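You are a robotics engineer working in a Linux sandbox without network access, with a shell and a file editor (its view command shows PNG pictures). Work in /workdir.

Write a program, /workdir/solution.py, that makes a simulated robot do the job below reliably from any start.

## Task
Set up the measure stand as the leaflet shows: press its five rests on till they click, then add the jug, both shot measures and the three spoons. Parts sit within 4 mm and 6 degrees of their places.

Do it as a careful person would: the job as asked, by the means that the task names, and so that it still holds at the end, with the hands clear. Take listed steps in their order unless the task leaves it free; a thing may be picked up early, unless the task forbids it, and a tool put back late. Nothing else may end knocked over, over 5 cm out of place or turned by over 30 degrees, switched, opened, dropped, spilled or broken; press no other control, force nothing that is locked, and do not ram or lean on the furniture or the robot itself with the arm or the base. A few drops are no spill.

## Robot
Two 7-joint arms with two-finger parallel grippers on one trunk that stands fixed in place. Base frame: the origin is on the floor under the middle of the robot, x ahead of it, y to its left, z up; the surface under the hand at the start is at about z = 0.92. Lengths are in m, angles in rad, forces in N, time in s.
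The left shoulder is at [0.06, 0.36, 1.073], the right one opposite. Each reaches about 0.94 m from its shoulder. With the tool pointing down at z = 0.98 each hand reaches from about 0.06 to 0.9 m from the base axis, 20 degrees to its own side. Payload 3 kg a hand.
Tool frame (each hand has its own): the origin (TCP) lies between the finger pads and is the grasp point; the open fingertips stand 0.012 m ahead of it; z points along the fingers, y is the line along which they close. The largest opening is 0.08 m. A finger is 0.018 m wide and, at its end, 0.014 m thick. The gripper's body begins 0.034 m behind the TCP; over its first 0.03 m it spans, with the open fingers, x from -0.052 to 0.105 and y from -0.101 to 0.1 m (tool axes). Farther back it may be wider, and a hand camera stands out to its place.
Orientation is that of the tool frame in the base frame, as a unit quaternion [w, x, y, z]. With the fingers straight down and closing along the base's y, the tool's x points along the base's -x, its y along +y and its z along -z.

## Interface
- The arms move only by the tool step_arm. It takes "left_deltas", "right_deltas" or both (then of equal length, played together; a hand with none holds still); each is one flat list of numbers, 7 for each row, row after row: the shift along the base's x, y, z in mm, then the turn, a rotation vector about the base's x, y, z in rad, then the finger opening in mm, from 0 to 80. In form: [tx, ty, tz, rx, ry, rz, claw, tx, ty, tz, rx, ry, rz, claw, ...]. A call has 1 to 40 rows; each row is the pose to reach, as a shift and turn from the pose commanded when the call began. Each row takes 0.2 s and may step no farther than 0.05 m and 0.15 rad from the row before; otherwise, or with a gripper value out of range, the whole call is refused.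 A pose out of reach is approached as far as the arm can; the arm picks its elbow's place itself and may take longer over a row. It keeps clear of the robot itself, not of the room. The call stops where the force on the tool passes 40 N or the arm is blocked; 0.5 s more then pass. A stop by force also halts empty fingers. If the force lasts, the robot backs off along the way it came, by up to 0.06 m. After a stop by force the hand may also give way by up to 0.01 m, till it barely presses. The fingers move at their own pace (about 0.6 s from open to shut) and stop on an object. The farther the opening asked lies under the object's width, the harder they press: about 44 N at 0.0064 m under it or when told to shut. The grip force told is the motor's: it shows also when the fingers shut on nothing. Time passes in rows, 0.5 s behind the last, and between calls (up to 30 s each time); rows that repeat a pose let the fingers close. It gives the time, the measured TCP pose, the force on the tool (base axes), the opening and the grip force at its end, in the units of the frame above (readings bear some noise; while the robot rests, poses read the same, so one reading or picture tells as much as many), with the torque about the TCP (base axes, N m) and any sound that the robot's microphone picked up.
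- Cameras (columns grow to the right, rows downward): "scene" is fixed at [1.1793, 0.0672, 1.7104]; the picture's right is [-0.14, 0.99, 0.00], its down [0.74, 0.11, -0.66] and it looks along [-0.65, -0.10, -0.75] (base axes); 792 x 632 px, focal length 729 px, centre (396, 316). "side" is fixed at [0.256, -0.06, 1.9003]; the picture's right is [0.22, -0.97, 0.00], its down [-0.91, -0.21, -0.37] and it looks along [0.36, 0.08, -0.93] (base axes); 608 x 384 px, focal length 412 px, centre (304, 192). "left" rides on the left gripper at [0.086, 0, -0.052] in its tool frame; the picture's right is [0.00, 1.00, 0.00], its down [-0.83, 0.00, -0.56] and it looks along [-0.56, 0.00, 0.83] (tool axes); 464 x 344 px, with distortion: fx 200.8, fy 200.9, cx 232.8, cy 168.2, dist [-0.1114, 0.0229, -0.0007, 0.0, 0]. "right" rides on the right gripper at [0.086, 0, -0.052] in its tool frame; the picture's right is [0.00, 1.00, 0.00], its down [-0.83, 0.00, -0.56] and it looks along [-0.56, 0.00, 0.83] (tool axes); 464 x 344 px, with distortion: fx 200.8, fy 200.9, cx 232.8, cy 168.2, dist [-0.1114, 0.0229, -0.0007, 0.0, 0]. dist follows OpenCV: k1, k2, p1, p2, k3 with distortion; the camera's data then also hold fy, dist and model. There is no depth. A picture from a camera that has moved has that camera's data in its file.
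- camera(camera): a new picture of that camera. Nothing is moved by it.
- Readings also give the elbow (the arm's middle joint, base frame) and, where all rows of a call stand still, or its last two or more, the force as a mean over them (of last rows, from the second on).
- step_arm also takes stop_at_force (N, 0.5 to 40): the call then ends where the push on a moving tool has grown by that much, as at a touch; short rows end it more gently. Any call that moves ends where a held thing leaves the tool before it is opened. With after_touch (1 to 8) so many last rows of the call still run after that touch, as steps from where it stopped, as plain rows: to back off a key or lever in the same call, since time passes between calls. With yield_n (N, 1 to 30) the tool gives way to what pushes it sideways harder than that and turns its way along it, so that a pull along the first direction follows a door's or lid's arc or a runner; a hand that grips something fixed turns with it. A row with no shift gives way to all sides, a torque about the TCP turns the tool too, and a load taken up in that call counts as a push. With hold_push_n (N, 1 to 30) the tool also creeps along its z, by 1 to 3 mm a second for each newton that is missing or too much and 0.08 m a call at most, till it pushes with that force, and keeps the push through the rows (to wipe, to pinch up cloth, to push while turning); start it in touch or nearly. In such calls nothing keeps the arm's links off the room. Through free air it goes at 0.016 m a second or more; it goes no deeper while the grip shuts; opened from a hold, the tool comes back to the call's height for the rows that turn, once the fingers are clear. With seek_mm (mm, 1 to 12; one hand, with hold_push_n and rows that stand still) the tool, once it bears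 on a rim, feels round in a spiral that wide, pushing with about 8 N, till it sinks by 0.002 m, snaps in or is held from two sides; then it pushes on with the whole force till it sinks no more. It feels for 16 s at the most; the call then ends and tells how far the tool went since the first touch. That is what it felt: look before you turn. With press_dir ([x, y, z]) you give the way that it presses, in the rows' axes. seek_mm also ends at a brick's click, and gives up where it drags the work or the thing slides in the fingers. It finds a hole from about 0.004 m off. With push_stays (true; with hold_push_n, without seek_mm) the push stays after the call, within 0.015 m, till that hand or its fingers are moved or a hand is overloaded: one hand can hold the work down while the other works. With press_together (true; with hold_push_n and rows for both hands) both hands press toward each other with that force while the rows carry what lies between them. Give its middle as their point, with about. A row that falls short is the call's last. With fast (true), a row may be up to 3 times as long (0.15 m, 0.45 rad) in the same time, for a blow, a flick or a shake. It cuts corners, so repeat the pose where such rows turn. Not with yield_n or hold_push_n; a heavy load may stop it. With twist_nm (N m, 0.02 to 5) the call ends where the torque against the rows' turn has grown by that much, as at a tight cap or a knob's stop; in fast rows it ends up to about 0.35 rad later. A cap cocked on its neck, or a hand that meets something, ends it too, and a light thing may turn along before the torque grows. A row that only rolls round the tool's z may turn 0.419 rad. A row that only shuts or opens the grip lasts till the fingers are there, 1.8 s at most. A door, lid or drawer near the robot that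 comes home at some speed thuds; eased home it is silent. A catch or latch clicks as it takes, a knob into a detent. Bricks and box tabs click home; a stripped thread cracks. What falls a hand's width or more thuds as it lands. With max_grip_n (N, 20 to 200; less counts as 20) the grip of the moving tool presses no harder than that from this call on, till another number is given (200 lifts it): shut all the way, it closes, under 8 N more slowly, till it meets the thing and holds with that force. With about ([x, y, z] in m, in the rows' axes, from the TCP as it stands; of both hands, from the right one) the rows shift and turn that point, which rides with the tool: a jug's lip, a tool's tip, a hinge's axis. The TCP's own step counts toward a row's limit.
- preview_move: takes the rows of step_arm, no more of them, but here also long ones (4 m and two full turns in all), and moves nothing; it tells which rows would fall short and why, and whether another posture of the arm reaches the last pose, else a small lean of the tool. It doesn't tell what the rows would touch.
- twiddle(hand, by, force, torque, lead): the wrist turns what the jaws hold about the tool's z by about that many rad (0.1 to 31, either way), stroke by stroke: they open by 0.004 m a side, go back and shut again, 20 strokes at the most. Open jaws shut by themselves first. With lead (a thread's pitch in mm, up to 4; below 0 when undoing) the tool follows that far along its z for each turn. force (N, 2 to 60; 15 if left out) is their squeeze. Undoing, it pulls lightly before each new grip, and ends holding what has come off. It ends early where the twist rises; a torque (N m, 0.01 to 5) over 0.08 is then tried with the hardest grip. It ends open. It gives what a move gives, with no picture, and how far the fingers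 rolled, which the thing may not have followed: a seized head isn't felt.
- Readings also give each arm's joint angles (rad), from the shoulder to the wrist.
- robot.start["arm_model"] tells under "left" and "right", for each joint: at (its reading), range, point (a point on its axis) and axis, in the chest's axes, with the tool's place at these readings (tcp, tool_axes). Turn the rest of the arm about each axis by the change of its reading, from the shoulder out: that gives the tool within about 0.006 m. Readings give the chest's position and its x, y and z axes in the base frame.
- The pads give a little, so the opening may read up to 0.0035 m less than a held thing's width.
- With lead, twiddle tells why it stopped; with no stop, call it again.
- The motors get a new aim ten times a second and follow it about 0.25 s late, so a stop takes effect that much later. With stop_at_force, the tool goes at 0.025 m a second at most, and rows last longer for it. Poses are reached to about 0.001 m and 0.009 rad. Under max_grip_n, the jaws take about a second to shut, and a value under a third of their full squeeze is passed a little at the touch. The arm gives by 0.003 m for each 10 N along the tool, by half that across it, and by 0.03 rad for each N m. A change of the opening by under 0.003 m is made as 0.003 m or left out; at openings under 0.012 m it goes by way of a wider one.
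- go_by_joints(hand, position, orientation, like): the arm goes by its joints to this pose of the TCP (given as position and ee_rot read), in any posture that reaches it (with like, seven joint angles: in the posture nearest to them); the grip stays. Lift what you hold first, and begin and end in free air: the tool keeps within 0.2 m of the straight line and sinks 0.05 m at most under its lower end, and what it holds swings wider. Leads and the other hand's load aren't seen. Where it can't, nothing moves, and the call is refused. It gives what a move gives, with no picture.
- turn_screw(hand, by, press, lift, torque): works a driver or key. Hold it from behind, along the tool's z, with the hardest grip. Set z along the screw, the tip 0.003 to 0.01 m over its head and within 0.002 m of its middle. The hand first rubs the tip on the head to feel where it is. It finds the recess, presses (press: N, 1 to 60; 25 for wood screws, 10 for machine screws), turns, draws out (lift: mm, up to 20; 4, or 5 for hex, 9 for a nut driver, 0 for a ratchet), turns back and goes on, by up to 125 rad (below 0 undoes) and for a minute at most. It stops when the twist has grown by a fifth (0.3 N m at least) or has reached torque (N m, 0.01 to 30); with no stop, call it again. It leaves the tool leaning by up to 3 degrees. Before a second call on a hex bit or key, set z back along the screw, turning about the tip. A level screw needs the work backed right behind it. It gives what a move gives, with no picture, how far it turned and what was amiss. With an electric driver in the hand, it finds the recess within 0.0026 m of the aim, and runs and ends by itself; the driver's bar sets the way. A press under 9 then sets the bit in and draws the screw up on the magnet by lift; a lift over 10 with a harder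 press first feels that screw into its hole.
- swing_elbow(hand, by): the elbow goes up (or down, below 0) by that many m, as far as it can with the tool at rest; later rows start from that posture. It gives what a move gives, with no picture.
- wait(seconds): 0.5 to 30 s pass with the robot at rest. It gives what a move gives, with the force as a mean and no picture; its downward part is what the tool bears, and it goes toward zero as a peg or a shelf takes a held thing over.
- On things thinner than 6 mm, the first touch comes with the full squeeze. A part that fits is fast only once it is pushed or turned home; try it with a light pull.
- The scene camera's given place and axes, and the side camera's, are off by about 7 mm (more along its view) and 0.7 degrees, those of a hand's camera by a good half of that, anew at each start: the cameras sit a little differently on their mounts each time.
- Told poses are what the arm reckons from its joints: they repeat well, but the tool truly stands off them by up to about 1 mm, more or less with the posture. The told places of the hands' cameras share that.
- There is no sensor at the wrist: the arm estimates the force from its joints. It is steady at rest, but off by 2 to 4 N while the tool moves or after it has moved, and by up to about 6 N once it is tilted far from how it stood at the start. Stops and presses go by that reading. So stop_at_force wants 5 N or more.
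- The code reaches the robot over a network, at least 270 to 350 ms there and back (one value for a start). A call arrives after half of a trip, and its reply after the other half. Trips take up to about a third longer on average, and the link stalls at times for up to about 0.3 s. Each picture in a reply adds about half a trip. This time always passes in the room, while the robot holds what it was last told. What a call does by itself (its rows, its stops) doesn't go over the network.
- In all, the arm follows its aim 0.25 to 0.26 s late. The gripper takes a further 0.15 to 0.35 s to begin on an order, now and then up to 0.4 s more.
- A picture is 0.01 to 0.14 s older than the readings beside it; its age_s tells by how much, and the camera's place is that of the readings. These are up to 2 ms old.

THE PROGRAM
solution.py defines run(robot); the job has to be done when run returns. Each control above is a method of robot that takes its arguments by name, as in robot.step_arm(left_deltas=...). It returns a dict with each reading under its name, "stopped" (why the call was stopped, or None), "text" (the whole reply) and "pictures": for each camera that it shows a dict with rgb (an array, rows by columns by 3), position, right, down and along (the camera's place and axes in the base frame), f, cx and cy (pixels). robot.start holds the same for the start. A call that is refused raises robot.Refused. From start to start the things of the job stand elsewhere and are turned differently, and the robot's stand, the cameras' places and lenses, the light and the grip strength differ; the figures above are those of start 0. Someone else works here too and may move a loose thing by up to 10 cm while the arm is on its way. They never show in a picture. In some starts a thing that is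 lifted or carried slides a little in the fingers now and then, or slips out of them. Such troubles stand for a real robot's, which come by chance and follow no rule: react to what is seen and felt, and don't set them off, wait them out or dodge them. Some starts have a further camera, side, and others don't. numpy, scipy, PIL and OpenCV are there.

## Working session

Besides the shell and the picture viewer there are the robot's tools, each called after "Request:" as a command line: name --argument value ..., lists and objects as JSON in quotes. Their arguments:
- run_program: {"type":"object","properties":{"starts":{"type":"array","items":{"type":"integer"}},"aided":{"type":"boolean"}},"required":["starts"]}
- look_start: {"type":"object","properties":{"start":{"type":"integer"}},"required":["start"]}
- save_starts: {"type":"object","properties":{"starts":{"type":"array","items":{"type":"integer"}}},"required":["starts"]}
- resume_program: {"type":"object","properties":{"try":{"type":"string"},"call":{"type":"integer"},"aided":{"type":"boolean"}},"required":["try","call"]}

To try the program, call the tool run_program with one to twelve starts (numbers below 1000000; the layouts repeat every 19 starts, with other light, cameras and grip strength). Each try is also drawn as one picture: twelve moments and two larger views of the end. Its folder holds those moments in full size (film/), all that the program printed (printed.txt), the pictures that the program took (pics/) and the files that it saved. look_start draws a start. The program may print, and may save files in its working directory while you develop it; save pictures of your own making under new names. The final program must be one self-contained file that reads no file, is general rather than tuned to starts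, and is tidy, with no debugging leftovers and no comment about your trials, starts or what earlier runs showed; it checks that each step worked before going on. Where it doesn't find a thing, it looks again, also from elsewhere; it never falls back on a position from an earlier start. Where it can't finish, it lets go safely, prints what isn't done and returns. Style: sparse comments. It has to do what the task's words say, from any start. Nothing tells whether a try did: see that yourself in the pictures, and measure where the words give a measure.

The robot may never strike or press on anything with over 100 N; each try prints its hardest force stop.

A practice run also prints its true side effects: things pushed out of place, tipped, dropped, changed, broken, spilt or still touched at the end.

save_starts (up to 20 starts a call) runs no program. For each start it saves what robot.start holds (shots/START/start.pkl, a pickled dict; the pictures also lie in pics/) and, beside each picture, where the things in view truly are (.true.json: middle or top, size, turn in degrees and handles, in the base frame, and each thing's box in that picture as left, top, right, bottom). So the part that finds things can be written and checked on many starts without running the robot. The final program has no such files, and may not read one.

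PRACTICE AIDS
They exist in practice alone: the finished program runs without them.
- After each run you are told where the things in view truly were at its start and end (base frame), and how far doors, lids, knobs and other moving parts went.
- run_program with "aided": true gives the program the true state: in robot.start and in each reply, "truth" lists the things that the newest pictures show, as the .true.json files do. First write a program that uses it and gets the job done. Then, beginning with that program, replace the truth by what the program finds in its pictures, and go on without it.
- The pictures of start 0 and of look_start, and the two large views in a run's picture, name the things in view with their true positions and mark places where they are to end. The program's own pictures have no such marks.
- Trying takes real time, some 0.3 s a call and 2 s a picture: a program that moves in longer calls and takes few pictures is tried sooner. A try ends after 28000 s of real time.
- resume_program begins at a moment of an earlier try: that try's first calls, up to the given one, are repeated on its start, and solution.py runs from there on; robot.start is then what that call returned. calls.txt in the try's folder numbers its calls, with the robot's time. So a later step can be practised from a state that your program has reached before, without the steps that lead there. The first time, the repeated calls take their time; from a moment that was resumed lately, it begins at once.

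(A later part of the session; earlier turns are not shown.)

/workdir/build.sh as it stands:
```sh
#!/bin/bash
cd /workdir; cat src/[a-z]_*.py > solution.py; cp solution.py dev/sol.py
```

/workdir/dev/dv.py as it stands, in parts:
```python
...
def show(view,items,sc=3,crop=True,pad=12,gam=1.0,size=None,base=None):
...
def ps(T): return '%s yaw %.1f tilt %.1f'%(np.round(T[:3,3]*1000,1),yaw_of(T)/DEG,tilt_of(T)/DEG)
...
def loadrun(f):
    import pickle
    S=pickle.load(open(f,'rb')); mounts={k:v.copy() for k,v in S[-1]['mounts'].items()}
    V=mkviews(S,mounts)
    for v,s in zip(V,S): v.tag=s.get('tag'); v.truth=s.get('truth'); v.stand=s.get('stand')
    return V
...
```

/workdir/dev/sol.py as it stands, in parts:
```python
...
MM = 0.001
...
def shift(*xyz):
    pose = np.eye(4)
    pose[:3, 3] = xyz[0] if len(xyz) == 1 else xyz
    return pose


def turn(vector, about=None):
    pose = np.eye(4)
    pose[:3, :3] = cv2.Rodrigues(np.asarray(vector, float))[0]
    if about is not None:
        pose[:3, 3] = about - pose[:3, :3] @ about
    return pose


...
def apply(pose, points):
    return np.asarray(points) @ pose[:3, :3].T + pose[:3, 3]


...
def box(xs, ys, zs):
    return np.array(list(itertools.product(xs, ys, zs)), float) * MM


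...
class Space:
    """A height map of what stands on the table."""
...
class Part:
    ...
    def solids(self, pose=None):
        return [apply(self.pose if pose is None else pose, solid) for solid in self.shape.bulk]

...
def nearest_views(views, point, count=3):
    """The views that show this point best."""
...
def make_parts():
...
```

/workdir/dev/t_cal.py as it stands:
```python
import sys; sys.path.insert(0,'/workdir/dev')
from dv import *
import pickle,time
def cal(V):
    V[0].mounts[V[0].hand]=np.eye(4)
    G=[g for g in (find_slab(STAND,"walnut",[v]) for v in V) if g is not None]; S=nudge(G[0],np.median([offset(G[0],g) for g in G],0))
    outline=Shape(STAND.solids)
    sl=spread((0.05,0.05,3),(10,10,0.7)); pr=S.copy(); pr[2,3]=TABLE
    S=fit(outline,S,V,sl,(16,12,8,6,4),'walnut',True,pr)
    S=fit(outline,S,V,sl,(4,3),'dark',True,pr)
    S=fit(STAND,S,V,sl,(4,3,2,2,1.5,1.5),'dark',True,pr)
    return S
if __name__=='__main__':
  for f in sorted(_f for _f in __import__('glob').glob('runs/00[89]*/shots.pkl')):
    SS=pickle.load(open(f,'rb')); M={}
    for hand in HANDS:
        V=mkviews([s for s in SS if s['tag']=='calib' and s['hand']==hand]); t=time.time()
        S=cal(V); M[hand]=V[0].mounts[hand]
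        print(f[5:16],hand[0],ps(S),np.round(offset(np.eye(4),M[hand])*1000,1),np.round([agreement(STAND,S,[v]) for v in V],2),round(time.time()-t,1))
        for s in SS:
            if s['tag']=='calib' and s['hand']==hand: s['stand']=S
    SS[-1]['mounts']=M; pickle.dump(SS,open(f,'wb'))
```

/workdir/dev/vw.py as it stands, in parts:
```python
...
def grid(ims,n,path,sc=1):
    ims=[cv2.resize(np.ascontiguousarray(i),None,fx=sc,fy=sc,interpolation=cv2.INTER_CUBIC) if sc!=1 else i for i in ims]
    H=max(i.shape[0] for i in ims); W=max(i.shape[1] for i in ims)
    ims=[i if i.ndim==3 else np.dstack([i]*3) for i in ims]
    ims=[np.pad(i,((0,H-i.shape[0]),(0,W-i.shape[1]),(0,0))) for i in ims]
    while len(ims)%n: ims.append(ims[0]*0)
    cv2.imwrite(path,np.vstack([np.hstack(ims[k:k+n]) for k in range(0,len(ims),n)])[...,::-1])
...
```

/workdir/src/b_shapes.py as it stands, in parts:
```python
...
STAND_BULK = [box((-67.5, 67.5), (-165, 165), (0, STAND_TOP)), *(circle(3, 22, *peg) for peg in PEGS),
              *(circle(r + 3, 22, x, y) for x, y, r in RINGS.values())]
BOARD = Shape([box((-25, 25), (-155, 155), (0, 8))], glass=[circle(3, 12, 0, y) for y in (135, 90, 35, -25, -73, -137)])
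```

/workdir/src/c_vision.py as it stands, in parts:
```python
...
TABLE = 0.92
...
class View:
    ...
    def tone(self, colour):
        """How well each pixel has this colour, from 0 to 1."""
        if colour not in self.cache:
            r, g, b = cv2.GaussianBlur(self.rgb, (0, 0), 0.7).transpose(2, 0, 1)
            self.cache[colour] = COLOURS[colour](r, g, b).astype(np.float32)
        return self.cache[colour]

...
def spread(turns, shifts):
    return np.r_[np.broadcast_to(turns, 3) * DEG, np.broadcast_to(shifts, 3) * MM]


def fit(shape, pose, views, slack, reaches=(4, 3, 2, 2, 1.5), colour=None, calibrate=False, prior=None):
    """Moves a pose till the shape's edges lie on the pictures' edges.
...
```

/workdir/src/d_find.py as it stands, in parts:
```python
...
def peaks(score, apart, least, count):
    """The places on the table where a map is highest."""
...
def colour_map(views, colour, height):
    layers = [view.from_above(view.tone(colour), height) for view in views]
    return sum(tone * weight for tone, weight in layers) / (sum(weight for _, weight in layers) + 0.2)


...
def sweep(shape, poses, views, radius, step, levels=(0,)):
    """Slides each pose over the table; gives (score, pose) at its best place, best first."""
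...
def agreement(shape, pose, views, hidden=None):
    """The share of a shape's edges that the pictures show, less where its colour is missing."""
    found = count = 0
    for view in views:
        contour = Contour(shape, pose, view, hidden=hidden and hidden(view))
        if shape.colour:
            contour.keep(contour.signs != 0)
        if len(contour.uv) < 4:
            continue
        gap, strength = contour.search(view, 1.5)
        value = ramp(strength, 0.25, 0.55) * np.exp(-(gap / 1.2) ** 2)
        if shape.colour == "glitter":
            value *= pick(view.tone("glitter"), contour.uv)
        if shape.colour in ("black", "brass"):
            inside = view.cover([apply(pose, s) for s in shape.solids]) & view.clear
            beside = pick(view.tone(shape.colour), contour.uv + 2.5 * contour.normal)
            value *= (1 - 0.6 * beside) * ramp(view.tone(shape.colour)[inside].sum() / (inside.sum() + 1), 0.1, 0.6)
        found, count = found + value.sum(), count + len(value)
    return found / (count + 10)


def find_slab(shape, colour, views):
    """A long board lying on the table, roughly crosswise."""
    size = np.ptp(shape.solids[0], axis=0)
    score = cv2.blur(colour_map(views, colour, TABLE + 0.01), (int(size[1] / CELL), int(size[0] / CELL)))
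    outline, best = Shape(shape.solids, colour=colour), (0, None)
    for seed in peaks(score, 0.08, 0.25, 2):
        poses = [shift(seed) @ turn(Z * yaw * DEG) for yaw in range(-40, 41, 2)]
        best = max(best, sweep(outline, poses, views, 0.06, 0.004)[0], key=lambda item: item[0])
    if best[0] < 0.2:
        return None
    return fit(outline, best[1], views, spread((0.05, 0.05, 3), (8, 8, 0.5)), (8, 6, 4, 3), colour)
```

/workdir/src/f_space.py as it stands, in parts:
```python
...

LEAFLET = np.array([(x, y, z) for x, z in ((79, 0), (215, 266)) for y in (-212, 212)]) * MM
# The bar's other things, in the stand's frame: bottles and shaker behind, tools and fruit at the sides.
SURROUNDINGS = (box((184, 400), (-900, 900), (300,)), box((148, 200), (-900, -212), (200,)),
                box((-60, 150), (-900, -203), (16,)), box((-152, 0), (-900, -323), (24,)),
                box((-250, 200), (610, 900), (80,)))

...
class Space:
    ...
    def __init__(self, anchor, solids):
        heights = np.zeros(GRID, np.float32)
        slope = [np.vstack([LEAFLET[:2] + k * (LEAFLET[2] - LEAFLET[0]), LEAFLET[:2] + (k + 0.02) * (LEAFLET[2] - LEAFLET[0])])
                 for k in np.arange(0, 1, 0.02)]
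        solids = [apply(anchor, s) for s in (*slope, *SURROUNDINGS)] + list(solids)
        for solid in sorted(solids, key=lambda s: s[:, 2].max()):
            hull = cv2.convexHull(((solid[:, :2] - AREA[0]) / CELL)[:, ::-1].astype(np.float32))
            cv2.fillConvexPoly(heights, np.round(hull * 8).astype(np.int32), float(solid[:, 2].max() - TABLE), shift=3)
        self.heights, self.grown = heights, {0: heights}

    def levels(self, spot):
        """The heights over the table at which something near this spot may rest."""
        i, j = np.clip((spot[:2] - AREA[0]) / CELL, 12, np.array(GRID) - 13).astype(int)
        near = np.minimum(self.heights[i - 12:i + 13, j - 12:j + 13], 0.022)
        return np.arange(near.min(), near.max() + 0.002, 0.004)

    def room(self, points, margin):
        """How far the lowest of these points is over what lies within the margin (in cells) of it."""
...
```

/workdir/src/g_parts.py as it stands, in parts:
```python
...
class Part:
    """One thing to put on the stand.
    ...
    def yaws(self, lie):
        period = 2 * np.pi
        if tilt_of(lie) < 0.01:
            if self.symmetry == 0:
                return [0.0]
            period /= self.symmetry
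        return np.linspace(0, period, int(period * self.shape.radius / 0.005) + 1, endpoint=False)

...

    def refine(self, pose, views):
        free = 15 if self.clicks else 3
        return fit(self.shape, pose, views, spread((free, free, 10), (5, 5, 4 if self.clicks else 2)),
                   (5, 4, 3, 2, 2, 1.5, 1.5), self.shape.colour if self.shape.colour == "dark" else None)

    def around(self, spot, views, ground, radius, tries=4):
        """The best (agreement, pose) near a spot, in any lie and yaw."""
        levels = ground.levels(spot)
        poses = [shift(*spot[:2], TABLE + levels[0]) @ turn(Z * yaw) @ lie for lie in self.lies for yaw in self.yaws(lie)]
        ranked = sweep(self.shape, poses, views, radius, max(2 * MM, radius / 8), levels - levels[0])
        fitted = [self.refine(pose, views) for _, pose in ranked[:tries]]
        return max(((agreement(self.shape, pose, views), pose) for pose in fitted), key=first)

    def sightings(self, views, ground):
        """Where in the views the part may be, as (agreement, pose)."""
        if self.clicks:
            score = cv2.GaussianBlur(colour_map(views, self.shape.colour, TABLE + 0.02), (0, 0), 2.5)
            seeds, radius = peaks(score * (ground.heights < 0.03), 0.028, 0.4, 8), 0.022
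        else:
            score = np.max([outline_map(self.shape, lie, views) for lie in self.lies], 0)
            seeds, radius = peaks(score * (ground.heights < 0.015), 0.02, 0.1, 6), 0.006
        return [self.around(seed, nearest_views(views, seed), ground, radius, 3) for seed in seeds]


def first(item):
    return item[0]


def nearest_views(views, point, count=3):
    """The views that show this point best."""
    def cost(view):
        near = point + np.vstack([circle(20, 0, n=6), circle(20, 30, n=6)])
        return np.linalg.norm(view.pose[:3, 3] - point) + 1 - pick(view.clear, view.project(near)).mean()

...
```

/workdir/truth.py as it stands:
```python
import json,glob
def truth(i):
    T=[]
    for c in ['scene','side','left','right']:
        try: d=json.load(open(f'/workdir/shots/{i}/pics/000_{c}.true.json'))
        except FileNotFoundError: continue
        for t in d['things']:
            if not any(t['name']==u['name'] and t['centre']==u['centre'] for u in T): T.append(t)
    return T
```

```bash
cd /workdir && export OMP_NUM_THREADS=1 && python3 - <<'E'
p='src/d_find.py'; s=open(p).read()
a=s.index('    return fit(outline, best[1]')
s=s[:a]+'''    slack = spread((0.05, 0.05, 3), (8, 8, 0.2))
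    pose = fit(outline, best[1], views, slack, (8, 6, 4), colour)
    pose = sweep(outline, [pose @ shift(Y * along) for along in np.arange(-0.06, 0.06, 0.003)], views, 0, 1)[0][1]
    return fit(outline, pose, views, slack, (6, 4, 3), colour)


'''
s=s.replace("sweep(outline, poses, views, 0.06, 0.004)","sweep(outline, poses, views, 0.04, 0.004)")
s=s.replace("(inside.sum() + 1), 0.1, 0.6)","(inside.sum() + 1), 0.35, 0.8)")
open(p,'w').write(s)
p='src/g_parts.py'; s=open(p).read()
a=s.index('    def around('); b=s.index('    def sightings(')
s=s[:a]+'''    def around(self, spot, views, ground, radius, tries=2):
        """The best (agreement, pose) near a spot, in any lie and yaw."""
        levels, starts = ground.levels(spot), []
        for lie in self.lies:
            poses = [shift(*spot[:2], TABLE + levels[0]) @ turn(Z * yaw) @ lie for yaw in self.yaws(lie)]
            starts += sweep(self.shape, poses, views, radius, max(2 * MM, radius / 8), levels - levels[0])[:tries]
        best = max(starts, key=first)[0]
        fitted = [self.refine(pose, views) for score, pose in starts if score >= min(0.6 * best, best)]
        return max(((agreement(self.shape, pose, views), pose) for pose in fitted), key=first)

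'''+s[b:]
s=s.replace("ground, radius, 3) for seed","ground, radius, 1) for seed")
s=s.replace('''        free = 15 if self.clicks else 3
''','''        free = 15 if self.clicks else 0.12 / self.shape.radius
''')
s=s.replace('''            seeds, radius = peaks(score * (ground.heights < 0.015)''','''            if self.shape.colour == "glitter":
                score *= cv2.GaussianBlur(colour_map(views, "glitter", TABLE + 0.01), (0, 0), 3)
            seeds, radius = peaks(score * (ground.heights < 0.015)''').replace("0.02, 0.1, 6), 0.006","0.02, 0.06, 6), 0.006")
open(p,'w').write(s)
E
./build.sh; python3 dev/t_find.py 33 27 19 30 31 34; python3 dev/t_close.py fork cup handle
```

```text
33 B[[1.0, 1.0]] fo 52,40/5 ha 73/37 sm 50/37 la 70/31 ta 74/38 te 71/58 ba 39/12 si 71/58 do 61/29 ju 64/21  31s
19 B[[0.0, 1.0]] fo 81,76/8 ha 85/39 sm 78/39 la 86/34 ta 72/43 te 70/44 ba 62/22 si 79/50 do 58/35 ju 71/31  33s
27 B[[0.0, 2.0]] fo 69,39/5 ha 85/33 sm 78/40 la 86/30 ta 68/48 te 75/50 ba 61/20 si 75/51 do 69/34 ju 63/26  31s
30 B[[2.0, -1.0]] fo 55,54/10 ha 83/46 sm 76/42 la 85/30 ta 68/50 te 69/54 ba 67/23 si 77/61 do 63/36 ju 63/21  31s
31 B[[-0.0, -0.0]] fo 58,58/4 ha 83/29 sm 79/44 la 87/23 ta 68/50 te 71/44 ba 71/38 si 71/57 do 66/38 ju 61/31  29s
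34 B[[0.0, 0.0]] fo 70,67/7 ha 45/49 sm 67/37 la 68/22 ta 67/45 te 72/36 ba 47/48 si 80/52 do 80/26 ju 68/30  31s
19 ha 0.48(-1,-1,-5 t-3) sm 0.89(0,1,-1 t2) la 0.87(-1,1,-1 t2) fo 0.78(-1,1,0 t0) fo 0.77(-1,1,0 t0) 
23 ha 0.86(0,-1,0 t0) fo 0.70(0,0,1 t0) sm 0.89(1,0,-1 t1) la 0.88(1,-1,-1 t1) fo 0.67(1,-1,1 t0) 
20 fo 0.81(-1,1,1 t-1) ha 0.55(1,0,-4 t-20) sm 0.89(1,0,-1 t1) la 0.88(1,0,-1 t1) fo 0.66(1,0,0 t0) 
33 fo 0.67(0,0,1 t-1) fo 0.67(0,0,1 t-1) ha 0.82(1,0,-1 t0) sm 0.78(1,0,0 t1) la 0.78(1,0,-2 t1) 
21 fo 0.85(-1,1,1 t0) ha 0.86(1,0,-1 t0) sm 0.87(1,1,0 t0) la 0.84(1,0,0 t1) fo 0.80(1,0,0 t0) 
25 fo 0.76(0,1,2 t0) ha 0.90(1,-1,0 t1) sm 0.88(0,-1,0 t1) la 0.87(1,-1,0 t1) fo 0.77(0,-1,1 t0) 
24 ha 0.85(-1,0,-1 t0) fo 0.69(-2,0,0 t1) sm 0.88(-1,0,-1 t2) la 0.85(-1,0,-1 t1) fo 0.81(-1,0,0 t0) 
27 fo 0.81(0,2,1 t0) ha 0.87(0,1,0 t0) sm 0.90(-1,1,0 t1) la 0.90(-1,1,0 t1) fo 0.84(-1,1,0 t0) 
30 ha 0.91(0,-1,1 t1) fo 0.76(1,-1,1 t-1) sm 0.90(1,-1,1 t1) la 0.87(1,-1,0 t2) fo 0.64(0,-1,1 t0) 
34 ha 0.85(0,0,0 t0) la 0.76(0,0,0 t2) sm 0.88(0,0,-1 t1) fo 0.82(0,0,0 t1) fo 0.79(0,0,0 t0) 
31 fo 0.48(-2,1,0 t0) ha 0.91(-1,-1,0 t1) sm 0.91(0,-1,-1 t1) la 0.89(-1,0,-1 t1) fo 0.82(-1,0,0 t0) 
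36 ha 0.87(-1,0,0 t0) sm 0.88(0,0,-1 t1) la 0.88(-1,0,0 t1) fo 0.74(-1,0,0 t-1) fo 0.73(-1,0,1 t1) 
```

```bash
cd /workdir && export OMP_NUM_THREADS=1 && sed -i 's/(inside.sum() + 1), 0.35, 0.8)/(inside.sum() + 1), 0.2, 0.65)/' src/d_find.py && ./build.sh && python3 - <<'E'
import sys; sys.path.insert(0,'dev'); sys.path.insert(0,'.')
from t_find import *
ims=[]; part=make_parts()[2]
for r in ('009_start19','009_start20','009_start34'):
    A=loadrun(f'runs/{r}/shots.pkl'); SV=[v for v in A if v.tag=='survey']; S=A[0].stand; B=find_slab(BOARD,'beech',SV); sp=Space(S,[apply(B,BOARD.solids[0]),apply(S,STAND_BULK[0])])
    if '34' in r:
        F=sorted(part.sightings(SV,sp),key=lambda x:-x[0])[:2]
        for a,p in F:
            v=nearest_views(SV,p[:3,3])[0]; print(a,ps(p)); ims+=[show(v,[(part.shape,p)],size=(300,250)),show(v,[(part.shape,p)],size=(300,250),base=v.tone('black'))]
        continue
    V=[v for v in A if v.tag=='notched handle rest']; a,p=part.around(np.array(V[0].truth['centre']),V,sp,0.012); print(a,ps(p))
    ims+=[show(v,[(part.shape,p)],size=(300,250)) for v in V]+[show(V[0],[(part.shape,p)],size=(300,250),base=V[0].tone('black'))]
grid(ims,4,'v/a.png')
E
```

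```text
0.47909720350014995 [ 582.  -395.2  929.1] yaw -177.5 tilt 86.6
0.5528814547789985 [ 483.5 -270.8  929.7] yaw 8.3 tilt 91.5
0.5266279583877723 [ 465.4 -391.2  930.4] yaw 118.0 tilt 96.9
0.5128180753832419 [ 776.9 -169.4  937.5] yaw 88.7 tilt 5.9
```

View /workdir/v/a.png

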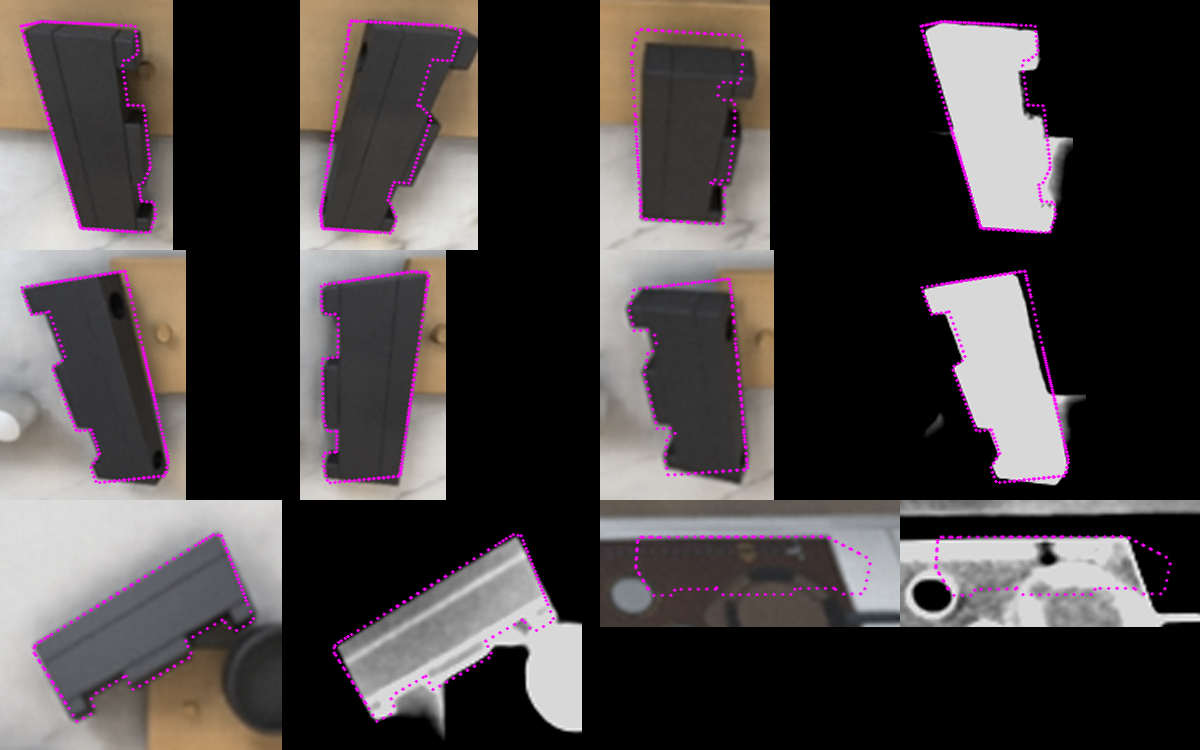

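```bash
cd /workdir && export OMP_NUM_THREADS=1 && python3 - <<'E'
p='src/g_parts.py'; s=open(p).read()
a=s.index('    def refine('); b=s.index('    def sightings(')
s=s[:a]+'''    def refine(self, pose, views):
        """The (agreement, pose) that fitting leads to."""
        free = 15 if self.clicks else 0.12 / self.shape.radius
        pose = fit(self.shape, pose, views, spread((free, free, 10), (5, 5, 4 if self.clicks else 2)),
                   (7, 5, 4, 3, 2, 1.5, 1.5), self.shape.colour if self.shape.colour == "dark" else None)
        return agreement(self.shape, pose, views), pose

    def polish(self, found, views):
        """Tries other leans and heights than those found."""
        lean = min(0.006 / self.shape.radius * 1.5, 0.3)
        for _ in range(3):
            middle = self.middle(found[1])
            changes = [turn(axis * angle, middle) for axis in found[1][:3, :3].T for angle in (lean, -lean)]
            changes += [shift(Z * 0.004), shift(-Z * 0.003), np.eye(4)]
            other = max((self.refine(change @ found[1], views) for change in changes), key=first)
            gain, found = other[0] - found[0], max(found, other, key=first)
            if gain < 0.02:
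                break
        return found

    def around(self, spot, views, ground, radius, close=False):
        """The best (agreement, pose) near a spot, in any lie and yaw."""
        levels, starts = ground.levels(spot), []
        for lie in self.lies:
            poses = [shift(*spot[:2], TABLE + levels[0]) @ turn(Z * yaw) @ lie for yaw in self.yaws(lie)]
            starts += sweep(self.shape, poses, views, radius, max(2 * MM, radius / 8), levels - levels[0])[:1 + 2 * close]
        best = max(starts, key=first)[0]
        found = max((self.refine(pose, views) for score, pose in starts if score >= min(0.6 * best, best)), key=first)
        if self.clicks and (close or 0.3 < found[0] < 0.7):
            found = self.polish(found, views)
        return found if ground.height(self.middle(found[1])) < 0.028 else (0, found[1])

'''+s[b:]
s=s.replace("ground, radius, 1) for seed","ground, radius) for seed").replace("min(0.006 / self.shape.radius * 1.5, 0.3)","min(0.009 / self.shape.radius, 0.3)").replace("(ground.heights < 0.03)","(ground.heights < 0.028)")
open(p,'w').write(s)
p='src/f_space.py'; s=open(p).read()
s=s.replace('''    def levels(self''','''    def height(self, spot):
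        return -self.room(np.array([[*spot[:2], TABLE]]), 0)

    def levels(self''')
a=s.index("        slope = ["); b=s.index("        for solid in sorted")
s=s[:a]+"        solids = [apply(anchor, solid) for solid in LEAFLET + SURROUNDINGS] + list(solids)\n"+s[b:]
s=s.replace("LEAFLET = np.array([(x, y, z) for x, z in ((79, 0), (215, 266)) for y in (-212, 212)]) * MM","LEAFLET = [box((x, 215), (-212, 212), (max((x - 78) / 0.51, 30),)) for x in range(79, 215, 2)]")
s=s.replace("SURROUNDINGS = (box","SURROUNDINGS = [box").replace("box((-250, 200), (610, 900), (80,)))","box((-250, 200), (610, 900), (80,))]")
open(p,'w').write(s)
p='dev/t_close.py'; s=open(p).read()
s=s.replace("sp,0.012)","sp,0.012,True)")
open(p,'w').write(s)
E
./build.sh; time python3 dev/t_close.py fork cup handle
```

```text
23 ha 0.86(0,-1,0 t0) fo 0.75(0,0,1 t0) sm 0.89(1,0,-1 t1) la 0.88(1,-1,-1 t1) fo 0.67(1,-1,1 t1) 
19 ha 0.83(-1,1,-1 t-1) sm 0.90(0,1,-1 t2) la 0.87(-1,1,-1 t2) fo 0.78(-1,1,0 t0) fo 0.77(-1,1,0 t0) 
20 fo 0.82(-1,1,1 t-1) ha 0.84(1,0,-1 t1) sm 0.89(1,0,-1 t1) la 0.88(1,0,-1 t1) fo 0.65(1,0,0 t-1) 
33 fo 0.76(0,0,1 t-1) fo 0.78(0,0,1 t-1) ha 0.82(1,0,-1 t0) sm 0.78(1,0,0 t1) la 0.78(1,0,-2 t1) 
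21 fo 0.85(-1,1,1 t0) ha 0.86(1,0,-1 t0) sm 0.87(1,1,0 t0) la 0.85(1,0,0 t1) fo 0.80(1,0,0 t0) 
25 fo 0.76(0,1,2 t0) ha 0.90(1,-1,0 t1) sm 0.88(0,-1,0 t1) la 0.87(1,-1,0 t1) fo 0.77(0,-1,1 t-1) 
24 ha 0.86(-1,0,-1 t-1) fo 0.83(-1,0,0 t-2) sm 0.88(-1,0,-1 t2) la 0.85(-1,0,-1 t1) fo 0.80(-1,0,0 t0) 
27 fo 0.84(0,2,1 t0) ha 0.87(0,1,0 t-1) sm 0.92(-1,1,0 t0) la 0.90(-1,1,0 t1) fo 0.84(-1,1,0 t0) 
34 ha 0.85(0,0,0 t0) la 0.76(0,0,0 t2) sm 0.88(0,0,-1 t1) fo 0.82(0,1,0 t1) fo 0.79(0,0,0 t0) 
30 ha 0.91(0,-1,1 t1) fo 0.81(1,-1,1 t-1) sm 0.90(1,-1,1 t1) la 0.88(1,-1,0 t2) fo 0.73(0,-1,1 t0) 
31 fo 0.67(-1,0,0 t-1) ha 0.91(-1,-1,0 t1) sm 0.91(0,-1,-1 t1) la 0.90(0,0,-1 t1) fo 0.82(-1,0,0 t0) 
36 ha 0.87(-1,0,0 t0) sm 0.89(0,0,0 t0) la 0.89(-1,0,0 t1) fo 0.74(-1,0,0 t0) fo 0.84(-1,0,1 t-1) 
real	0m36.462s
user	1m10.823s
sys	0m0.499s
```

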